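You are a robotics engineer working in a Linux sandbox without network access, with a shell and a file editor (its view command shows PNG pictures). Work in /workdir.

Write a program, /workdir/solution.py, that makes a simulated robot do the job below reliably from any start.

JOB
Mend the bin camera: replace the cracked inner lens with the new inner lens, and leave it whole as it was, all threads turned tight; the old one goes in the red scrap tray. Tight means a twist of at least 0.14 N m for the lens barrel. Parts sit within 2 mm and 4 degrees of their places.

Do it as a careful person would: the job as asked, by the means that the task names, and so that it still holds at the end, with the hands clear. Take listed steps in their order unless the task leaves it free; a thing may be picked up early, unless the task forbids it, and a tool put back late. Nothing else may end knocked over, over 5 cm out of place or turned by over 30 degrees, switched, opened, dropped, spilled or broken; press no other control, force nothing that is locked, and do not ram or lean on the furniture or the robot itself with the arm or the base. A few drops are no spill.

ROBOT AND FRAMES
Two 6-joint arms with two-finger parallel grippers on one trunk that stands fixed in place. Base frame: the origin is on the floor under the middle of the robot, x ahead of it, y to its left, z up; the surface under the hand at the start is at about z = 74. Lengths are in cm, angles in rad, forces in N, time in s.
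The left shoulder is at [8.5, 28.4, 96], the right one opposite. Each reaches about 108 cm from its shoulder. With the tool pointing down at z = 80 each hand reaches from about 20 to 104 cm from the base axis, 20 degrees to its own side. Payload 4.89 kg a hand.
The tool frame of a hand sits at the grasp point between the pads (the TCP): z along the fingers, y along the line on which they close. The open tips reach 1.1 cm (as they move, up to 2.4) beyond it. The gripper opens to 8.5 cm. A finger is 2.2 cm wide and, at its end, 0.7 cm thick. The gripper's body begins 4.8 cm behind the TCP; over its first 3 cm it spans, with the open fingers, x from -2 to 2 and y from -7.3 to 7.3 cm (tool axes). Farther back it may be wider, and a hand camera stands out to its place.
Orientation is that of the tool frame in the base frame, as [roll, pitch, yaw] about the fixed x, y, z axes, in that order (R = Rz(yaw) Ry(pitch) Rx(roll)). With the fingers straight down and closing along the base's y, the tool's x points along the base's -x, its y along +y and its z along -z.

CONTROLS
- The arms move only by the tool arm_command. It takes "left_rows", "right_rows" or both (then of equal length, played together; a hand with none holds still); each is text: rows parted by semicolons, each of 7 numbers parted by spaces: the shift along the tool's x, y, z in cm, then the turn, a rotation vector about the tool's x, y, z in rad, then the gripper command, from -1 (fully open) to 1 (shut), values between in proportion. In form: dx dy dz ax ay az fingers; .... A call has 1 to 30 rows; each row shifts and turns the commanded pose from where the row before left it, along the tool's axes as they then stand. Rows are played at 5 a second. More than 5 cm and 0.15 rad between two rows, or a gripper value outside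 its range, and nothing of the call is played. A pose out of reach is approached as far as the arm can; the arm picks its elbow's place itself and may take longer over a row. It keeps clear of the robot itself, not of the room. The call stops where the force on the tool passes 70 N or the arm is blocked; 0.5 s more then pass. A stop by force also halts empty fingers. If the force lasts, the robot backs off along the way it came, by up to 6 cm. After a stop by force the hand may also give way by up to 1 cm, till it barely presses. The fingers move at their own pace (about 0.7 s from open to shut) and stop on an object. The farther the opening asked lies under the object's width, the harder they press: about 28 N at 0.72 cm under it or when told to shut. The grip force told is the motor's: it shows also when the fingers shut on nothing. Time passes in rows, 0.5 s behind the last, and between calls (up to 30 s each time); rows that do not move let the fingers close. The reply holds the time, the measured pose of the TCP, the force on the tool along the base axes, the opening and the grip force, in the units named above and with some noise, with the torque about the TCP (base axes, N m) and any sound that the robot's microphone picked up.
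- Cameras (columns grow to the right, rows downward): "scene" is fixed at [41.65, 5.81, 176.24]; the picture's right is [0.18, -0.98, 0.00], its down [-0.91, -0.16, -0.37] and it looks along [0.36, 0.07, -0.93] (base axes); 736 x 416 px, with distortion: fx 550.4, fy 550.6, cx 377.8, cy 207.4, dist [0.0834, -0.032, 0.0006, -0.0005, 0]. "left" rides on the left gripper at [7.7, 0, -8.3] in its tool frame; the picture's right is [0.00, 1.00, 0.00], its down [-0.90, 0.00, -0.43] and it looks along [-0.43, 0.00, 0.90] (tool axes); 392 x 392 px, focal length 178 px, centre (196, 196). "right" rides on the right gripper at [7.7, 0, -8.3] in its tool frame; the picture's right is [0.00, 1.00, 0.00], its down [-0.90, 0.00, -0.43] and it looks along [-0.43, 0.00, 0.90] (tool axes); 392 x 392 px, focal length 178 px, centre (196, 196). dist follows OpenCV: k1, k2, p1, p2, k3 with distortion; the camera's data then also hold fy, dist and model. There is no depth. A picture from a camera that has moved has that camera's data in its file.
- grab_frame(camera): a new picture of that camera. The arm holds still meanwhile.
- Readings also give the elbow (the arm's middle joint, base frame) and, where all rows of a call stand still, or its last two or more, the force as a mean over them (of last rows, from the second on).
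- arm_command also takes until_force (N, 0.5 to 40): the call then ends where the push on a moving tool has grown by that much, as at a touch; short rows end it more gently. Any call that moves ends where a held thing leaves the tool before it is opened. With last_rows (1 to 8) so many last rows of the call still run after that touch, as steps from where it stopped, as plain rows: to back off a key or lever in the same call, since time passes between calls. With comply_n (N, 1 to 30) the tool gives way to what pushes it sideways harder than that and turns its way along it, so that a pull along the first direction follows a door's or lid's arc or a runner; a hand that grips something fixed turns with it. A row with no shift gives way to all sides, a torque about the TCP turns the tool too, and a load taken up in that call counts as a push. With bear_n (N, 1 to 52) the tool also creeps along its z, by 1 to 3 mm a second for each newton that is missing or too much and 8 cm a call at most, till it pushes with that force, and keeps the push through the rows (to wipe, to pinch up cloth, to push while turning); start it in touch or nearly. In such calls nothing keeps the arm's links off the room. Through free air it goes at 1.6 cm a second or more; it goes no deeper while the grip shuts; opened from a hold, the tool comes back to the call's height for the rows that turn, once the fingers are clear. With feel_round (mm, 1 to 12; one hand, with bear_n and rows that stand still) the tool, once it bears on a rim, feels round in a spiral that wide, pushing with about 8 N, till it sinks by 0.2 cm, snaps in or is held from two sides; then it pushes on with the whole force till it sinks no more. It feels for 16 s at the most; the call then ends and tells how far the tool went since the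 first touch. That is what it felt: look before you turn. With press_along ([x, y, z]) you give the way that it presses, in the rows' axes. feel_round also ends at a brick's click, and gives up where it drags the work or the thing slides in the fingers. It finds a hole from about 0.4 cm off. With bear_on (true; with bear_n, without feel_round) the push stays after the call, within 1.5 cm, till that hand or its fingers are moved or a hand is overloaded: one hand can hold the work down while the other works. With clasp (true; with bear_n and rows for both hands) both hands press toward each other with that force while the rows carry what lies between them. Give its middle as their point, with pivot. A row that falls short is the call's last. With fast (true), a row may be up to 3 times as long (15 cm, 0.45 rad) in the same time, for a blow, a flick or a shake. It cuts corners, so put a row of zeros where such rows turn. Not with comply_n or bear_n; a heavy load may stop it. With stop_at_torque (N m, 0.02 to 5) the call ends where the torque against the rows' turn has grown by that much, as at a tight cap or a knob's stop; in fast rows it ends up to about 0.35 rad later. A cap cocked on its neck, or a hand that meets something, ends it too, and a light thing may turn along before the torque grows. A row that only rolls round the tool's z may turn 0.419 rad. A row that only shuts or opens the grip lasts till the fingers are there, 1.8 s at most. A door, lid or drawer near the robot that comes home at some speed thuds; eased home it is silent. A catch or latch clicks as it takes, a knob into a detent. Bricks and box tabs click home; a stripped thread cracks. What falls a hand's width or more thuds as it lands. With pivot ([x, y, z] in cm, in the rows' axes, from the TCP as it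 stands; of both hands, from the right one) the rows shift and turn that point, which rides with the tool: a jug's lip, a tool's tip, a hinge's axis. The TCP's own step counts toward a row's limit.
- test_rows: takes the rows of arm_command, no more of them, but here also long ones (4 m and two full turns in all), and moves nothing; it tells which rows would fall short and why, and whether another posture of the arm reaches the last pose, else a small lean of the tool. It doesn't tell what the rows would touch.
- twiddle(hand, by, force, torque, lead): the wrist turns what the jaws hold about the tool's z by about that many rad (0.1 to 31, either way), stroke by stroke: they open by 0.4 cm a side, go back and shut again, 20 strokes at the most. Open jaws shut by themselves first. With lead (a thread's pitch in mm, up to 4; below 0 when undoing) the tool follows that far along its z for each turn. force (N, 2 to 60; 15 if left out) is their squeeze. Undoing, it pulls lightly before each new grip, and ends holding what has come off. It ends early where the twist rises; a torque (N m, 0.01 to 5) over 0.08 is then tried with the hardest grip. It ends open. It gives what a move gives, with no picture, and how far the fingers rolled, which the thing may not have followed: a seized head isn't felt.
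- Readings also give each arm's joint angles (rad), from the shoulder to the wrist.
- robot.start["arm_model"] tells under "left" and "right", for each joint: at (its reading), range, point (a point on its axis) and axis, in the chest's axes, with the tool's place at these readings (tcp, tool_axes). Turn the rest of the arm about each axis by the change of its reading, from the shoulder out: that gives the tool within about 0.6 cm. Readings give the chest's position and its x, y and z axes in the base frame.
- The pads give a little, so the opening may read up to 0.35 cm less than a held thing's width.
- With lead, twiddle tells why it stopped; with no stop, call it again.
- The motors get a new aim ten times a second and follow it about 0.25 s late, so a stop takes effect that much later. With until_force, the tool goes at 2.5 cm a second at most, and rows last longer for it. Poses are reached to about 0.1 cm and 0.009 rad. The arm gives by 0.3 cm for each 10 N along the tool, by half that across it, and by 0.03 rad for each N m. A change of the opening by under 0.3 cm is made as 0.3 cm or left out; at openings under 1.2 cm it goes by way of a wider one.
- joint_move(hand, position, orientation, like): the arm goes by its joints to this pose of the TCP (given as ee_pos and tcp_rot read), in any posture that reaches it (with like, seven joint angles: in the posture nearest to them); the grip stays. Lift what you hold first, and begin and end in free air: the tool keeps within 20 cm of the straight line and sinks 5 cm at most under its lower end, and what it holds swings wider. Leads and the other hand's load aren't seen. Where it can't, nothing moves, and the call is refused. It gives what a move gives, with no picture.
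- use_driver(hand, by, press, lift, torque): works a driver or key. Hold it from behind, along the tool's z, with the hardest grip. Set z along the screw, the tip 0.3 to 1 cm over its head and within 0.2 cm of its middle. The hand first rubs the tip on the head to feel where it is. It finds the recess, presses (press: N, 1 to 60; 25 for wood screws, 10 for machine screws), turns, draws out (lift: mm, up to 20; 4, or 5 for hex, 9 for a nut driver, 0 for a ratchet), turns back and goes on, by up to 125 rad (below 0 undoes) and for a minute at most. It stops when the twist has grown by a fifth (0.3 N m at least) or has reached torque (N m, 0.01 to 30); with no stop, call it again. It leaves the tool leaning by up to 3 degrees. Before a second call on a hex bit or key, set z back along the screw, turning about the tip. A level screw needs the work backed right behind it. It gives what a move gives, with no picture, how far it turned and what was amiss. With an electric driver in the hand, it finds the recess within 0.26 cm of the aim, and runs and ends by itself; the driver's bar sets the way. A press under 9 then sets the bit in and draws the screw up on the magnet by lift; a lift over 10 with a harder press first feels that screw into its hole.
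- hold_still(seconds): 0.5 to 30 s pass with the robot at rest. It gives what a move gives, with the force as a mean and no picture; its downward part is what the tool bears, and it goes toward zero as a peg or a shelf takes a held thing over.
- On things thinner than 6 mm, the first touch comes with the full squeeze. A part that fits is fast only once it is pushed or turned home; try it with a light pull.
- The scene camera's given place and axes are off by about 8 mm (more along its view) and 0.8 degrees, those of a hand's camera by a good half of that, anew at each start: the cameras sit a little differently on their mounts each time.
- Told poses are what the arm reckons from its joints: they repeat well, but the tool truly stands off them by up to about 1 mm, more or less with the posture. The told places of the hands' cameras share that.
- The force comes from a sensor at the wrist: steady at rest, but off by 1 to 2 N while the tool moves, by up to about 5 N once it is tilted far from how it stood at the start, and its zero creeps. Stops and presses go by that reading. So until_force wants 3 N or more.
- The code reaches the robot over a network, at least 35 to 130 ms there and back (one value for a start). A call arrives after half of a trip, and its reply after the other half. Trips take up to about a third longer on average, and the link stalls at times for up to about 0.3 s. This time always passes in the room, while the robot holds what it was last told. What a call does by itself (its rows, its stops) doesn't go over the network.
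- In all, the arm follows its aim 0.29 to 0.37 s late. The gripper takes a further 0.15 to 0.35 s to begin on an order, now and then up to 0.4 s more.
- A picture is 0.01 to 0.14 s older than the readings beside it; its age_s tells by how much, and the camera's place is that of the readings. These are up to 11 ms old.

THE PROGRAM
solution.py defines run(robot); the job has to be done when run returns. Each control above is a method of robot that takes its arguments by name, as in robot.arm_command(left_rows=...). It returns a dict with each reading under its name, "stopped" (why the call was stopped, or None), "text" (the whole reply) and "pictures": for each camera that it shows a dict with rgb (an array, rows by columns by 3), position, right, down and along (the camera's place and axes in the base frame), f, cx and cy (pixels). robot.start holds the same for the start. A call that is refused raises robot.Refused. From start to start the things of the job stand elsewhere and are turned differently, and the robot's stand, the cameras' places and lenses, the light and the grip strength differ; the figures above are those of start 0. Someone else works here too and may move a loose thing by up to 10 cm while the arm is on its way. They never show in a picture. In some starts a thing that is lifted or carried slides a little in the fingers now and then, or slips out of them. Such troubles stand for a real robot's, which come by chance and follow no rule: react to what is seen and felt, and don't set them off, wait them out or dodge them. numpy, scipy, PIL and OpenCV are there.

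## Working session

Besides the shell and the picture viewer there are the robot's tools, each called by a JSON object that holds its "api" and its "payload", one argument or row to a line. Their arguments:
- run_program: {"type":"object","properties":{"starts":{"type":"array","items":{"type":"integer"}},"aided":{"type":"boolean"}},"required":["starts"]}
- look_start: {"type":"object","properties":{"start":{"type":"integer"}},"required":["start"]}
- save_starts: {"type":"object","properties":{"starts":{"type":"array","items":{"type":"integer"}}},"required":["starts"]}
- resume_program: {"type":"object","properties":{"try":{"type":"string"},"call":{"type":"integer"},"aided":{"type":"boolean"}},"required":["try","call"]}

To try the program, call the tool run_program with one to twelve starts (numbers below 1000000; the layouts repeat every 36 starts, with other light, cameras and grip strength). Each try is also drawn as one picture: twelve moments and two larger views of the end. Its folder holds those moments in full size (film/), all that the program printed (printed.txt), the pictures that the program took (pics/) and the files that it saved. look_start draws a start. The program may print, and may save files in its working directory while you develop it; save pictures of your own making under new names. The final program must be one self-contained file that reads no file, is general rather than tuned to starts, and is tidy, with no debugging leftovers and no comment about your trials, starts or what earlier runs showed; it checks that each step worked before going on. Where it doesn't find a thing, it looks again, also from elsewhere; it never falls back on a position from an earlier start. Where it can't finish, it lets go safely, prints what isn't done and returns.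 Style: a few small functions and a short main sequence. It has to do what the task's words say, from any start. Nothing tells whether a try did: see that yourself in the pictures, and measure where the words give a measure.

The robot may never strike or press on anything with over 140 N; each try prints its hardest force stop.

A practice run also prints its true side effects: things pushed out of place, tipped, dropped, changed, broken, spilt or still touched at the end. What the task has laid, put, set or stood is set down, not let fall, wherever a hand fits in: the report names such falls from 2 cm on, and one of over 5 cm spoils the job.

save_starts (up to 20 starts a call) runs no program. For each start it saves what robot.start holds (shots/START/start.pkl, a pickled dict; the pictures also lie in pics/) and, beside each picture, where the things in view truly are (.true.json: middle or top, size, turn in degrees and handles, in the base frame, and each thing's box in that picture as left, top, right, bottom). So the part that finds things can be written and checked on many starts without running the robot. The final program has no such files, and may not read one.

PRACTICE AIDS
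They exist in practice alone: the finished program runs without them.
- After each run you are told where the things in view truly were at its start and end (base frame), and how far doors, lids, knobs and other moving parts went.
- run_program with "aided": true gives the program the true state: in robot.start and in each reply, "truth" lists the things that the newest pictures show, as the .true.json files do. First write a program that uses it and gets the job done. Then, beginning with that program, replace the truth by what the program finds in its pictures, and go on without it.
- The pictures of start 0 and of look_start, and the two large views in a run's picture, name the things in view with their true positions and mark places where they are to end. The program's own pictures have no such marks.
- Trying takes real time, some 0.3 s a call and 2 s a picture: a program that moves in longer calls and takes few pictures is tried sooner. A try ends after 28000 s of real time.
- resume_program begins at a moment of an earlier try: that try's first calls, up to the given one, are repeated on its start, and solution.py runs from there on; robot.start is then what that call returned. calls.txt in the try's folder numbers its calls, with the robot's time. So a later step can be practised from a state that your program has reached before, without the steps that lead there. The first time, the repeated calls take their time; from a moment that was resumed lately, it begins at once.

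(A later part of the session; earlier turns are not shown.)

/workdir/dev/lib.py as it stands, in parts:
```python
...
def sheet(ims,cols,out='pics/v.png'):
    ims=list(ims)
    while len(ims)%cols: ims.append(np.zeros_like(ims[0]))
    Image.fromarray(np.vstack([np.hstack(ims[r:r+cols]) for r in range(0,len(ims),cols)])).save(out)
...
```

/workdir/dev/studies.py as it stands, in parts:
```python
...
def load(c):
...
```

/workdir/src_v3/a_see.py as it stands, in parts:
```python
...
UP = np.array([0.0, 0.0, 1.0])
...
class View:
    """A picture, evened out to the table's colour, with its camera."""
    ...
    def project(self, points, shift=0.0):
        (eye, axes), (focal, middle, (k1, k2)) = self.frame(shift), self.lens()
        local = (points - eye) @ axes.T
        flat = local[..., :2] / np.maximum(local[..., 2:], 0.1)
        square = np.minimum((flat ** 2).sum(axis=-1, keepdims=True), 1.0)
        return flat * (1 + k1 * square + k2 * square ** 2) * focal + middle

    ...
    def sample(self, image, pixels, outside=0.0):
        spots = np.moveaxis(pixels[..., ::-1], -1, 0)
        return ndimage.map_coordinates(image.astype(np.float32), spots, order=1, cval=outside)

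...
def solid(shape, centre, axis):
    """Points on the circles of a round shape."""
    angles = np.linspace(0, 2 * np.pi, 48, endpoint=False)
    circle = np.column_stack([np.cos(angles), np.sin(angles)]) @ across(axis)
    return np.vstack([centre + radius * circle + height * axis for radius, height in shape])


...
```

```bash
cd /workdir && cat dev/harness.py && cat dev/crack2.py dev/crack3.py && cat lg.sh ms2.sh build.sh && ls runs | tail -15
```

```text
# ======== development harness ========
import pickle as _pk, time as _time, functools as _ft, traceback as _tb
np.set_printoptions(precision=2, suppress=True, linewidth=220)
_LOG = open("log.txt", "w"); _S = dict(n=0, depth=0, truth={}, clock=0, job=None, calls=0, tag="")
_NAMES = {"lens barrel": "lens barrel", "cracked lens": "cracked inner lens", "new lens": "inner lens", "iris ring": "iris ring", "outer lens": "outer lens", "light filter": "light filter"}
def _log(*a): print(f"{_S['calls']:4d} {_S['clock']:6.1f}", "  " * _S["depth"], *a, file=_LOG, flush=True)
def _err(p):
    t = _S["truth"].get(_NAMES[p.name])
    if not t or p.centre is None: return "(unseen)"
    c = np.array(t["centre"], float)
    return f"err {p.centre - c} true {c} tilt {t['tilt']} axis {p.axis}" + ("" if p.known else " UNKNOWN")
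class _Proxy:
    def __init__(s, r): s.r = r; s.start = r.start; s.Refused = r.Refused; s.state = r.start
    def _t(s, rep):
        if _S["calls"] > _BUDGET: raise RuntimeError("dev budget")
        _S["calls"] += 1; _S["clock"] = rep.get("clock", _S["clock"])
        if "truth" in rep: _S["truth"] = {x["name"]: x for x in rep["truth"]}
    def arm_command(s, **k):
        if _HOOK: k = _HOOK(s, k) or k
        rep = s.r.arm_command(**k); s._t(rep); s.state = rep
        side = "left" if "left_rows" in k else "right"
        std = ('clock', 'left_', 'right_', 'chest', 'left joints', 'right joints', 'stopped', 'stops so far')
        ex = [l for l in rep['text'].split('\n') if not l.startswith(std)]
        opt = {a: b for a, b in k.items() if not a.endswith("rows")}
        if rep["stopped"] or ex or opt or np.linalg.norm(rep[side + "_contact_force"]) > 8:
            _log(">", side[0], opt or "", rep[side + "_ee_pos"], "F", rep[side + "_contact_force"], "Mz", rep[side + "_moment"][2], "w", rep[side + "_grip_width"], (rep["stopped"] or "")[:60], ex or "")
        return rep
    def grab_frame(s, camera):
        rep = s.r.grab_frame(camera=camera); s._t(rep); _S["n"] += 1
        job = _S["job"]
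        rep["state"] = {k: v for k, v in s.state.items() if k != "pictures"}; rep["side"] = camera
        rep["mount"] = next((h.mount for h in job.hands if h.side == camera), np.zeros(6))
        _pk.dump(rep, open(f"{_S['n']:03d}_{_S['tag']}.pkl", "wb"))
        return rep
    def __getattr__(s, n): return getattr(s.r, n)
def _wrap(name, quiet=False):
    f = getattr(Job, name)
    @_ft.wraps(f)
    def g(self, *a, **k):
        _S["job"] = self; part = next((x for x in a if isinstance(x, Part)), None)
        args = [x.name if isinstance(x, Part) else x.side if isinstance(x, Hand) else np.round(x, 2) if isinstance(x, (float, np.ndarray)) else x for x in a]
        if not quiet: _log(name, self.hand.side[0], *args)
        _S["depth"] += 1; old = _S["tag"]; _S["tag"] = name + ("-" + part.name.split()[0] if part else "") if name not in ("recheck", "check_hold") else old
        try: r = f(self, *a, **k)
        except (Mishap, Stuck) as e:
            if not getattr(e, "told", 0): _log("!!", type(e).__name__, e); e.told = 1
            raise
        finally: _S["depth"] -= 1; _S["tag"] = old
        if name == "recheck": _log(f"see#{_S['n']} {part.name} away {r:.2f} miss {_S.get('miss', -1):.2f}", _err(part))
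        if name in ("calibrate", "study"): _log(f"= #{_S['n']} miss {_S.get('miss', -1):.2f}", _err(part), np.round(self.hand.mount, 3).tolist() if name == "calibrate" else "")
        if name == "check_hold": _log("hold", part.hold[0])
        if name == "grasp": _log("grasp", r[0], "yaw-b %.2f tilt %.2f" % (r[1] - self.hand.bearing(r[0]), r[2]))
        return r
    setattr(Job, name, g)
for _n in ("survey calibrate study approach close_on put_down lower_on unscrew lift_barrel scrap seat screw_on free_hand take_stock in_place set_aside withdraw take_off_barrel take_off_rings build").split():
    if hasattr(Job, _n): _wrap(_n)
for _n in ("recheck", "grasp", "check_hold"): _wrap(_n, True)
_fit = fit
def fit(*a, **k):
    r = _fit(*a, **k); _S["miss"] = r[0]; return r
_lie = Bench.lie
def _lie2(*a):
    r = _lie(*a); _S["miss"] = r[0]; return r
Bench.lie = _lie2
_HOOK = None; _BUDGET = 900
_run = run
def run(robot):
    t = _time.time()
    try: _run(_Proxy(robot))
    except Exception: _log(_tb.format_exc()); print(_tb.format_exc()[-600:])
    _log("END real %.0f" % (_time.time() - t), {n: (x.get("centre", x.get("top")), x.get("tilt")) for n, x in _S["truth"].items()})
_fly = Hand.fly
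def _fly2(self, **g):
    _fly(self, **g)
    d = np.linalg.norm(self.pos - self.at[:3]); a = np.linalg.norm(Rotation.from_matrix(attitude(*self.at[3:]).T @ self.rot).as_rotvec())
    if d > 0.4 or a > 0.03: _log("OFF %.2f cm %.3f rad" % (d, a))
Hand.fly = _fly2
_near = Hand.nearest
def _near2(self, place, *a):
    r = _near(self, place, *a); d = np.linalg.norm(r - _near(self, place))
    if d > 0.3: _log("SHY %.1f" % d, place)
    return r
Hand.nearest = _near2
import sys; sys.path.insert(0,'dev')
from lib import *
D=[]
for tag,name in (('cracked','cracked inner lens'),('new','inner lens')):
    for pat in ('close_on','lower_on','seat','approach','put_down'):
        for f in sorted(glob.glob(f'runs/0[12]*/*_{pat}-{tag}.pkl')):
            if '1063' in f or int(f[5:8])<17: continue
            p,t,r=L(f)
            if name not in t or t[name]['tilt']>3: continue
            s=r['state']; c=np.array(t[name]['centre'],float); pos=np.array(s[r['side']+'_ee_pos'])
            if np.linalg.norm(pos-c-[0,0,2.05])>0.8: continue
            v=View(p,r['mount'])
            m=np.round(v.project(c[None])[0]).astype(int)
            D.append((tag,f,v,c))
print(len(D),sum(d[0]=='cracked' for d in D))
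for d in D: d[2].table=d[2].paper=d[2].bright=None; d[2].rgb=d[2].rgb.astype('f2'); d[2].camera={k:x for k,x in d[2].camera.items() if k!='rgb'}
pickle.dump([(a,f,v.__dict__,c) for a,f,v,c in D],open('/tmp/crack.pkl','wb'))
import sys; sys.path.insert(0,'dev')
from lib import *
from scipy.signal import find_peaks
D=[]
for a,f,d,c in pickle.load(open('/tmp/crack.pkl','rb')):
    v=View.__new__(View); v.__dict__=d; v.rgb=v.rgb.astype('f4'); D.append((a,f,v,c))
rng=np.random.default_rng(0)
for h in (-0.1,0.1,0.3):
  for rad in (0.55,0.7):
    for prom in (0.02,0.035):
        N={'cracked':[],'new':[]}
        for a,f,v,c in D:
            c=c+rng.normal(0,0.07,3)
            s=v.sample(v.rgb[...,0],v.project(solid([(rad,h)],c,UP)))
            s=np.roll(s,-s.argmin()); N[a].append(len(find_peaks(np.r_[s,s[0]],prominence=prom)[0]))
        print(h,rad,prom,'cracked',np.bincount(N['cracked'],minlength=9),'new',np.bincount(N['new'],minlength=9))
#!/bin/sh
# lg.sh RUN [width] : compact log
sed -e 's/stopped in row [0-9]* ([a-z]* hand): //' -e 's/the force on the tool changed.*/TOUCH/' -e "s/{'until_force': \([0-9]*\)}/uf\1/" -e "s/{'stop_at_torque': \([0-9.]*\)}/tq\1/" -e 's/ tilt 0 axis \[0. 0. 1.\]//' -e 's/\[ */[/g' -e 's/\([0-9.]\)  */\1 /g' /workdir/runs/$1/log.txt | cut -c1-${2:-170}
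#!/bin/sh
for d in /workdir/runs/$1_*; do b=$(basename $d); o=$(/workdir/lg.sh $b 170 | grep -E "DROP|!!|= #|held thing left the tool;  |OFF|SHY|Error|away inf" | grep -v "dev drop" | grep -v ",.*,.*,.*,.*," | grep -v "Mishap the held" | sed -e 's/err \[[^]]*\]//' -e 's/F \[.*the held thing left the tool;/SLIP/' | head -${2:-14}); [ -n "$o" ] && echo "== $b" && echo "$o"; done; true
#!/bin/sh
cd /workdir; cat src/a_see.py src/b_move.py src/c_bench.py src/d_job.py "$@" > solution.py; cd /tmp && python3 -c "import ast;ast.parse(open('/workdir/solution.py').read())"; wc -l /workdir/solution.py
026_start1051
026_start1052
026_start1053
027_start1054
027_start1055
027_start1056
027_start1057
027_start1058
027_start1059
027_start1060
027_start1061
027_start1062
027_start1063
027_start1064
027_start1065
```

```bash
cd /workdir && ./lg.sh 027_start1063 200 | head -120; cat dev/mkjob.py dev/full.py
```

```text
   0 0.0 survey l
   4 8.1 calibrate l lens barrel
  16 32.6 = #5 miss 0.30 err [0.01 -0.01 0. ] true [77.5 5. 82. ] [-0.02, -0.715, -0.078, 0.001, -0.002, 0.003]
  16 32.6 take_off_barrel l
  16 32.6 unscrew l
  19 42.8 > l uf5 [77.52, 4.99, 84.09] F [0.1, -0.3, -0.2] Mz 0.01 w 7.45 
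  21 52.3 > l tq0.5 [77.45, 4.96, 84.12] F [-0.7, -2.5, 2.1] Mz -0.04 w 4.44 
  22 55.4 > l tq0.5 [77.5, 4.95, 84.14] F [-1.6, -1.6, 1.8] Mz -0.02 w 4.44 
  28 67.6 > l tq0.25 [77.46, 4.96, 84.22] F [1.9, -0.8, 2.5] Mz -0.03 w 4.52 
  34 80.2 > l tq0.25 [77.48, 5.0, 84.37] F [0.0, -0.1, 2.8] Mz -0.03 w 4.56 
  40 92.3 > l tq0.25 [77.5, 4.99, 84.46] F [1.5, -0.9, 3.1] Mz -0.01 w 4.61 
  46 104.3 > l tq0.25 [77.47, 5.02, 84.51] F [-0.1, -0.4, 2.3] Mz -0.03 w 4.56 
  47 106.4 > l uf5 [77.48, 5.02, 84.51] F [-0.2, -0.1, -1.6] Mz 0.03 w 4.56 TOUCH
  53 118.5 > l tq0.25 [77.48, 4.96, 84.43] F [0.1, -0.1, -0.3] Mz 0.01 w 4.52 
  54 120.6 > l uf5 [77.47, 4.99, 84.87] F [-0.4, -0.1, -1.3] Mz 0.0 w 4.52 
  56 123.1 see#6 lens barrel away 0.03 miss 0.23 err [-0.01 0. -0.04] true [77.5 5. 90.4]
  56 123.1 hold [0. 0. 2.03]
  56 123.1 set_aside l lens barrel
  56 123.1 put_down l lens barrel [66. 5.]
  60 135.8 > l uf3 [65.94, 5.0, 79.35] F [0.4, -0.1, 0.7] Mz 0.03 w 4.52 TOUCH
  62 137.3 see#7 lens barrel away 0.06 miss 0.24 err [-0.11 0.03 -0.05] true [66. 5. 77.4]
  63 139.1 take_off_rings l
  63 139.1 calibrate l light filter
  74 162.6 = #11 miss 0.13 err [-0.02 -0.01 0. ] true [77.5 5. 84.1] [-0.055, -0.681, -0.168, 0.002, -0.006, 0.001]
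  74 162.6 set_aside l light filter
  74 162.6 approach l light filter left
  75 164.6 grasp [77.49 4.99 86.15] yaw-b 0.00 tilt 0.00
  78 167.6 see#12 light filter away 0.05 miss 0.07 err [-0.05 0.02 0. ] true [77.5 5. 84.1]
  80 171.2 > l uf5 [77.45, 5.06, 86.13] F [0.6, -0.2, 0.4] Mz 0.01 w 6.44 
  81 171.2 see#13 light filter away 0.01 miss 0.07 err [-0.05 0.02 0. ] true [77.5 5. 84.1]
  82 172.5 close_on l light filter
  84 174.4 see#14 light filter away 0.03 miss 0.18 err [-0.02 0.01 0. ] true [77.5 5. 84.1]
  84 174.4 put_down l light filter [65. -5.]
  88 184.2 > l uf3 [65.04, -5.02, 76.89] F [0.4, -0.4, 1.2] Mz 0.03 w 3.6 TOUCH
  90 185.7 see#15 light filter away 0.05 miss 0.03 err [-0. -0.08 -0.03] true [65. -5. 74.9]
  91 187.2 set_aside l outer lens
  91 187.2 approach l outer lens left
  92 189.0 grasp [77.49 4.99 84.85] yaw-b 0.00 tilt 0.00
  95 195.2 see#16 outer lens away 0.04 miss 0.20 err [-0.04 0.01 0. ] true [77.5 5. 82.8]
  97 198.8 > l uf5 [77.49, 4.97, 84.81] F [0.8, 0.0, 0.8] Mz 0.03 w 6.39 
  98 198.8 see#17 outer lens away 0.05 miss 0.29 err [-0. -0.02 0. ] true [77.5 5. 82.8]
  99 200.2 close_on l outer lens
 101 201.3 see#18 outer lens away 0.02 miss 0.35 err [0.01 -0.03 0. ] true [77.5 5. 82.8]
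 101 201.3 put_down l outer lens [65. 15.]
 105 210.3 > l uf3 [65.02, 15.02, 76.89] F [0.5, -0.2, 1.4] Mz 0.03 w 3.6 TOUCH
 107 211.8 see#19 outer lens away 0.02 miss 0.07 err [0.02 -0.06 -0.03] true [65. 15.1 74.9]
 108 213.3 set_aside l iris ring
 108 213.3 approach l iris ring left
 109 215.0 grasp [77.49 4.99 83.55] yaw-b 0.00 tilt 0.00
 112 220.1 see#20 iris ring away 0.11 miss 0.20 err [0.1 0.01 0. ] true [77.5 5. 81.5]
 114 223.7 > l uf5 [77.59, 4.94, 83.56] F [0.7, -0.2, 1.2] Mz 0.02 w 6.39 
 115 223.7 see#21 iris ring away 0.08 miss 0.13 err [0.04 -0.05 0. ] true [77.5 5. 81.5]
 116 225.0 close_on l iris ring
 118 226.7 see#22 iris ring away 0.02 miss 0.14 err [0.03 -0.06 0. ] true [77.5 5. 81.5]
 118 226.7 put_down l iris ring [71. -13.]
 122 235.1 > l uf3 [71.09, -13.06, 76.94] F [0.8, -0.1, 1.6] Mz 0.04 w 3.6 TOUCH
 124 236.9 see#23 iris ring away 0.03 miss 0.15 err [0.02 -0.09 -0.03] true [71. -12.9 74.9]
 125 238.3 scrap l
 125 238.3 approach l cracked lens right
 127 249.5 calibrate r cracked lens
 131 258.1 !! Mishap the cracked lens is not to be seen clearly
 131 258.1 free_hand r
 133 260.7 take_stock r
 133 260.7 in_place r cracked lens
 138 276.3 see#25 cracked lens away inf miss 0.15 err [-0.01 -0.01 0. ] true [77.5 5. 80.2] UNKNOWN
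 138 276.3 study l cracked lens
 161 324.5 = #32 miss 0.12 err [6.29 2.28 -5.33] true [77.5 5. 80.2] tilt 0 axis [-0. 0.03 1. ] 
 161 324.5 scrap l
 161 324.5 approach l cracked lens right
 161 324.5 study l cracked lens
 181 371.0 = #39 miss 0.12 err [6.28 2.28 -5.36] true [77.5 5. 80.2] tilt 0 axis [0. 0.05 1. ] 
 182 373.3 grasp [83.78 7.28 76.89] yaw-b 0.40 tilt 0.00
 187 384.3 > l uf5 [83.79, 7.29, 76.91] F [0.1, -0.1, 0.5] Mz 0.02 w 6.39 
 188 385.4 close_on l cracked lens
 189 387.2 put_down l cracked lens [59. -26.] 0.0
 193 397.9 > l uf3 [59.05, -26.01, 76.93] F [1.0, -0.4, 1.4] Mz 0.03 w 3.55 TOUCH
 195 401.0 approach l cracked lens right
 195 401.0 study l cracked lens
 214 443.9 = #46 miss 0.20 err [-18.44 -31. -5.33] true [77.5 5. 80.2] 
 217 457.2 calibrate r cracked lens
 229 482.8 = #50 miss 0.10 (unseen) [0.395, 0.289, 1.066, 0.003, 0.002, -0.001]
 230 484.8 grasp [59.06 -25.97 76.92] yaw-b 0.00 tilt 0.00
 233 487.8 see#51 cracked lens away 0.02 miss 0.06 (unseen)
 235 491.4 > r uf5 [58.99, -26.0, 76.97] F [-0.3, -0.8, 1.0] Mz 0.01 w 6.39 
 236 491.4 see#52 cracked lens away 0.01 miss 0.05 (unseen)
 237 492.7 close_on r cracked lens
 239 494.8 see#53 cracked lens away 0.03 miss 0.16 (unseen)
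 242 499.4 put_down r cracked lens [80.32 -29.97]
 244 504.9 > r uf3 [80.41, -29.96, 77.25] F [-1.4, -1.1, 1.0] Mz 0.02 w 3.55 the force on the tool change 
 246 506.7 see#55 cracked lens away 0.03 miss 0.10 (unseen)
 250 511.6 build r
 250 511.6 take_off_barrel r
 250 511.6 seat r new lens
 250 511.6 approach r new lens left
 253 520.9 grasp [85.41 5.37 76.92] yaw-b 0.40 tilt 0.00
 256 528.9 see#57 new lens away inf miss 0.10 err [5.11 35.37 -0.42] true [80.3 -30. 75.3] UNKNOWN
 256 528.9 study l new lens
 275 572.0 = #64 miss 0.14 err [-2.82 34.97 4.92] true [80.3 -30. 75.3] tilt 0 axis [0.03 -0.04 1. ] 
 276 574.5 grasp [77.48 4.97 82.27] yaw-b 0.00 tilt 0.00
 280 583.9 > l uf5 [77.47, 4.95, 82.27] F [0.4, 0.5, 0.4] Mz 0.01 w 6.39 
 281 585.0 close_on l new lens
 282 586.7 put_down l new lens [72. 31.] -0.05
 287 597.2 > l uf3 [72.01, 30.88, 77.01] F [0.5, 0.4, 0.3] Mz 0.03 w 3.6 TOUCH
 290 601.2 approach l new lens left
 290 601.2 study l new lens
 309 644.7 = #71 miss 0.10 err [-8.24 60.96 -0.42] true [80.3 -30. 75.3] 
 310 647.6 grasp [72.06 30.96 76.92] yaw-b 0.00 tilt 0.00
 313 653.4 see#72 new lens away 0.07 miss 0.06 err [-8.31 60.97 -0.42] true [80.3 -30. 75.3]
 315 657.1 > l uf5 [72.01, 30.98, 76.95] F [0.5, -0.1, 0.5] Mz 0.02 w 6.39 
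 316 657.1 see#73 new lens away 0.04 miss 0.05 err [-8.28 60.98 -0.42] true [80.3 -30. 75.3]
 317 658.4 close_on l new lens
 319 660.2 see#74 new lens away 0.05 miss 0.22 err [-8.25 60.93 -0.42] true [80.3 -30. 75.3]
 319 660.2 lower_on l new lens [77.49 4.99 80.2 ] -0.48
 322 665.1 see#75 new lens away 0.01 miss 0.29 err [-2.89 34.98 7.12] true [80.3 -30. 75.3]
 322 665.1 hold [-0.04 -0.01 1.96]
 325 671.2 > l uf4 [77.45, 5.02, 82.22] F [0.0, -0.2, 1.0] Mz 0.04 w 3.55 TOUCH
 327 672.7 see#76 new lens away 0.01 miss 0.11 err [-2.8 34.99 4.9 ] true [80.3 -30. 75.3]
 327 672.7 seat l iris ring
 327 672.7 approach l iris ring left
 328 674.4 grasp [71.02 -12.99 76.92] yaw-b -0.20 tilt 0.00
import sys; sys.path.insert(0,'dev')
from lib import *
def pic(run,n):
    p,t,r=L(glob.glob(f'runs/{run}/{int(n):03d}_*.pkl')[0]); 
    s=r['state']; side=r['side']
    return View(p,r['mount']),t,r
def mkjob(run,upto=6):
    st=int(run.split('start')[1]); job=Job(Fake(st%36)); b=job.bench
    views=[View(job.robot.start['pictures'][c]) for c in ('left','right','scene')]
    v,t,r=pic(run,1)
    b.body=find_body([v]) or find_body(views); b.tray=first(map(find_tray,[v]+views))
    for p in (job.old,*job.rings,job.barrel): p.centre,p.fitted=job.home(p),True
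    for x in views+[pic(run,n)[0] for n in range(1,upto+1)]: b.note(x)
    return job
import sys; sys.path.insert(0,'dev')
from lib import *
run=sys.argv[1]; ims=[]
for n in sys.argv[2:]:
    f=glob.glob(f'runs/{run}/{int(n):03d}_*.pkl')[0]; p,t,r=L(f)
    im=(255*(p['rgb']/255.)**0.8).astype('u1'); im=cv2.resize(im,(392,392)) if im.shape[0]!=392 else im.copy()
    cv2.putText(im,f.split('/')[-1][:-4],(3,14),0,0.5,(255,255,0),1); ims.append(im)
sheet(ims,4)
```

```bash
cd /workdir && python3 dev/full.py 027_start1063 1 2 3 4 5 24 25 26 && cat dev/lib.py
```

```text
import pickle,glob,sys,time,json
for f in ('a_see','b_move','c_bench','d_job'): exec(open(f'/workdir/src/{f}.py').read())
from PIL import Image
np.set_printoptions(precision=2,suppress=True,linewidth=200)
def L(f):
    r=pickle.load(open(f,'rb')); p=list(r['pictures'].values())[0]
    return p,{x['name']:x for x in r.get('truth',[])},r
def overlay(v,edges,pts,half=42,sc=4,text=''):
    c=np.round(edges.mean(0)).astype(int)
    im=np.pad(v.camera['rgb'],((half,half),(half,half),(0,0)))[c[1]:c[1]+2*half,c[0]:c[0]+2*half]
    im=(255*(im/255.)**0.7).astype('u1')
    im=cv2.resize(im,None,fx=sc,fy=sc,interpolation=cv2.INTER_CUBIC)
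    tr=lambda p:((p-c+half+.5)*sc-.5)
    if pts is not None:
        uv=v.project(pts); cv2.polylines(im,[cv2.convexHull(np.round(tr(uv)).astype('i4'))],True,(255,255,255),1)
    for p in tr(edges): cv2.circle(im,tuple(np.round(p).astype(int)),1,(255,255,0),-1)
    cv2.putText(im,text,(3,14),0,0.45,(255,0,255),1)
    return im
def sheet(ims,cols,out='pics/v.png'):
    ims=list(ims)
    while len(ims)%cols: ims.append(np.zeros_like(ims[0]))
    Image.fromarray(np.vstack([np.hstack(ims[r:r+cols]) for r in range(0,len(ims),cols)])).save(out)
class Fake:
    def __init__(s,n): s.start=pickle.load(open(f'/workdir/shots/{n}/start.pkl','rb'))
```

View /workdir/pics/v.png

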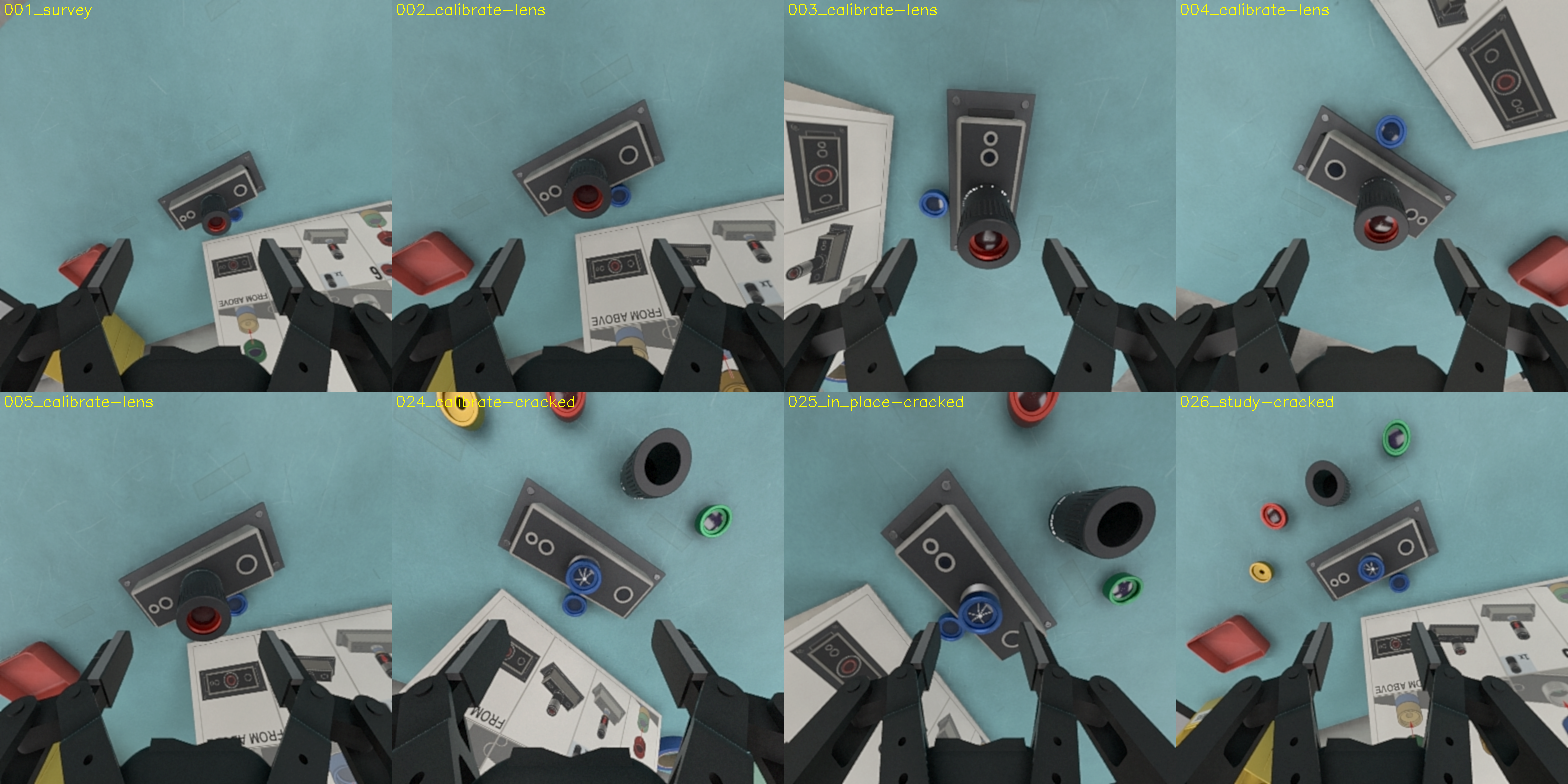

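```bash
cd /workdir && ls -la /tmp/crack.pkl && cat > dev/crack4.py <<'EOF'
import sys; sys.path.insert(0,'dev')
from lib import *
from scipy.signal import find_peaks
D=[]
for a,f,d,c in pickle.load(open('/tmp/crack.pkl','rb')):
    v=View.__new__(View); v.__dict__=d; v.rgb=v.rgb.astype('f4'); D.append((a,f,v,c))
rng=np.random.default_rng(0)
def cnt(v,c,circ,prom):
    s=v.sample(v.rgb[...,0],v.project(solid([circ],c,UP)))
    s=np.roll(s,-s.argmin()); return len(find_peaks(np.r_[s,s[0]],prominence=prom)[0])
circles=[(r,h) for h in (0.15,0.3,0.45,0.6) for r in (0.4,0.55,0.7,0.85)]
for prom in (0.025,0.035,0.05):
    M=np.array([[cnt(v,c+n,ci,prom) for ci in circles] for a,f,v,c in D for n in [rng.normal(0,0.06,3)]])
    y=np.array([a=='cracked' for a,*_ in D])
    print('prom',prom)
    for i,ci in enumerate(circles): print('  ',ci,np.bincount(M[y,i],minlength=9)[:9],np.bincount(M[~y,i],minlength=6))
    for name,idx in (('h.3 r.55-.85',[5,6,7]),('h.45 r.4-.7',[8,9,10]),('h.3 r.4-.7',[4,5,6]),('h.45 r.55-.85',[9,10,11])):
        S=M[:,idx].sum(1); print(name,'cracked low',np.sort(S[y])[:10],'new high',np.sort(S[~y])[-10:])
    if prom==0.035:
        S=M[:,[4,5,6]].sum(1)
        ims=[]
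        for i in list(np.flatnonzero(y)[np.argsort(S[y])[:8]])+list(np.flatnonzero(~y)[np.argsort(-S[~y])[:8]]):
            a,f,v,c=D[i]; m=np.round(v.project(c[None])[0]).astype(int)
            im=np.clip(v.rgb[m[1]-40:m[1]+40,m[0]-40:m[0]+40]*170,0,255).astype('u1'); im=cv2.resize(im,None,fx=3,fy=3,interpolation=cv2.INTER_CUBIC)
            cv2.putText(im,f'{a} {S[i]} {f[5:22]}',(3,14),0,0.4,(255,255,0),1); ims.append(im)
        sheet(ims,8)
EOF
python3 dev/crack4.py
```

```text
-rw-r--r-- 1 agent agent 788812991 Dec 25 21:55 /tmp/crack.pkl
prom 0.025
   (0.4, 0.15) [  0   0   6 135 241  20   5   0   0] [  1 394  50   3   0   0]
   (0.55, 0.15) [  0   0   1  16 206 105  79   0   0] [  0 382  65   1   0   0]
   (0.7, 0.15) [  0   0   1   5  43  84 266   8   0] [  0 354  85   9   0   0]
   (0.85, 0.15) [  0   0   0   3  19  27 333  24   1] [  0 188 207  48   5   0]
   (0.4, 0.3) [  0   0   3  51 258  65  30   0   0] [  8 387  50   3   0   0]
   (0.55, 0.3) [  0   0   1   3  75  99 228   1   0] [  0 366  70   9   3   0]
   (0.7, 0.3) [  0   0   3   2   7  34 355   6   0] [  0 285 143  19   1   0]
   (0.85, 0.3) [  0   0   1   2   4  12 368  20   0] [  0 114 287  43   4   0]
   (0.4, 0.45) [  0   0   2  19 154 117 115   0   0] [ 25 363  56   4   0   0]
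   (0.55, 0.45) [  0   0   1   3  13  46 343   1   0] [  0 314 111  20   3   0]
   (0.7, 0.45) [  0   0   1   3   3  14 378   8   0] [  0 138 272  35   3   0]
   (0.85, 0.45) [  0   0   0   3   3  13 361  26   1] [  0  22 355  65   6   0]
   (0.4, 0.6) [  0   1   5  20  95 107 179   0   0] [ 37 334  69   8   0   0]
   (0.55, 0.6) [  0   0   0   4   6  30 361   6   0] [  1 251 176  18   2   0]
   (0.7, 0.6) [  0   0   0   2   3  14 376  12   0] [  0  86 311  45   6   0]
   (0.85, 0.6) [  0   0   0   1   3  44 338  21   0] [  0   3 326 109   9   1]
h.3 r.55-.85 cracked low [ 7  7  8 11 12 12 12 14 14 14] new high [ 8  8  8  8  8  8  8  9  9 10]
h.45 r.4-.7 cracked low [ 7  9  9  9 11 12 12 12 13 13] new high [ 7  7  7  7  7  8  8  8  9 10]
h.3 r.4-.7 cracked low [ 6  9  9  9 10 11 11 12 12 12] new high [7 7 7 7 7 7 8 8 9 9]
h.45 r.55-.85 cracked low [ 8  8  9 12 13 13 13 14 14 15] new high [ 8  8  8  9  9  9  9  9  9 10]
prom 0.035
   (0.4, 0.15) [  0   0  12 122 251  17   5   0   0] [  8 424  16   0   0   0]
   (0.55, 0.15) [  0   0   0  17 203 101  86   0   0] [  0 423  25   0   0   0]
   (0.7, 0.15) [  0   0   2   4  54  85 255   7   0] [  0 401  43   4   0   0]
   (0.85, 0.15) [  0   0   1   5  17  32 340  12   0] [  0 242 187  17   2   0]
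   (0.4, 0.3) [  0   0   4  57 239  71  36   0   0] [ 41 394  13   0   0   0]
   (0.55, 0.3) [  0   0   2   4  86  87 228   0   0] [  1 422  22   3   0   0]
   (0.7, 0.3) [  0   0   2   2  13  37 348   5   0] [  0 342 101   5   0   0]
   (0.85, 0.3) [  0   0   1   3   5  15 372  11   0] [  0 166 266  14   2   0]
   (0.4, 0.45) [  0   0   3  24 154 103 123   0   0] [112 316  20   0   0   0]
   (0.55, 0.45) [  0   0   1   4  22  47 333   0   0] [  6 399  39   4   0   0]
   (0.7, 0.45) [  0   0   1   2   4  17 377   6   0] [  0 196 245   6   1   0]
   (0.85, 0.45) [  0   0   0   1   7  16 373  10   0] [  0  40 372  34   2   0]
   (0.4, 0.6) [  0   0   7  30 103 106 161   0   0] [146 283  19   0   0   0]
   (0.55, 0.6) [  0   0   0   4  13  30 357   3   0] [ 10 372  61   5   0   0]
   (0.7, 0.6) [  0   0   1   2   2  19 380   3   0] [  0 147 283  17   1   0]
   (0.85, 0.6) [  0   0   0   2   4  52 339  10   0] [  0  20 352  71   4   1]
h.3 r.55-.85 cracked low [ 6  8  8 10 12 12 12 13 13 13] new high [ 6  6  6  6  6  6  7  8  9 10]
h.45 r.4-.7 cracked low [ 8  8  8 10 11 12 12 12 13 13] new high [6 6 6 6 6 6 6 7 7 9]
h.3 r.4-.7 cracked low [ 7  7  8  8 11 11 11 11 11 11] new high [5 5 5 5 5 6 6 7 7 7]
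h.45 r.55-.85 cracked low [ 8  9 10 11 12 13 13 13 14 15] new high [7 7 7 7 7 7 7 8 8 9]
prom 0.05
   (0.4, 0.15) [  0   0  15 157 212  17   6   0   0] [ 39 405   4   0   0   0]
   (0.55, 0.15) [  0   0   4  11 227  92  73   0   0] [  3 437   7   1   0   0]
   (0.7, 0.15) [  0   0   3   5  58  94 240   7   0] [  0 429  16   3   0   0]
   (0.85, 0.15) [  0   0   2   5  17  58 314  11   0] [  0 326 116   5   1   0]
   (0.4, 0.3) [  0   0   4  73 241  51  38   0   0] [133 311   4   0   0   0]
   (0.55, 0.3) [  0   1   1   4  91 105 205   0   0] [ 16 423   9   0   0   0]
   (0.7, 0.3) [  0   0   2   2  15  38 346   4   0] [  0 395  51   2   0   0]
   (0.85, 0.3) [  0   0   0   3   7  27 362   8   0] [  0 244 197   6   1   0]
   (0.4, 0.45) [  0   0   4  35 162 111  95   0   0] [262 183   3   0   0   0]
   (0.55, 0.45) [  0   0   2   2  22  55 326   0   0] [ 73 362  12   1   0   0]
   (0.7, 0.45) [  0   0   1   3   5  21 376   1   0] [  0 297 148   3   0   0]
   (0.85, 0.45) [  0   0   0   3   5  20 370   9   0] [  0  90 343  13   2   0]
   (0.4, 0.6) [  0   1  12  37 114 101 142   0   0] [290 154   4   0   0   0]
   (0.55, 0.6) [  0   0   0   4  16  40 346   1   0] [ 59 375  12   2   0   0]
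   (0.7, 0.6) [  0   0   0   3   1  22 378   3   0] [  0 265 178   4   1   0]
   (0.85, 0.6) [  0   0   0   2  14  76 309   6   0] [  0  71 347  27   3   0]
h.3 r.55-.85 cracked low [ 7  7  8 10 12 12 12 13 13 13] new high [5 6 6 6 6 6 6 7 7 8]
h.45 r.4-.7 cracked low [ 7  7  8  9 11 11 11 12 12 12] new high [4 5 5 5 5 5 6 6 7 8]
h.3 r.4-.7 cracked low [ 6  7  7  9 11 11 11 11 11 11] new high [4 4 4 5 5 5 5 6 7 7]
h.45 r.55-.85 cracked low [ 7  8  9 10 13 13 14 14 14 14] new high [ 6  6  6  6  7  7  7  8  8 10]
```

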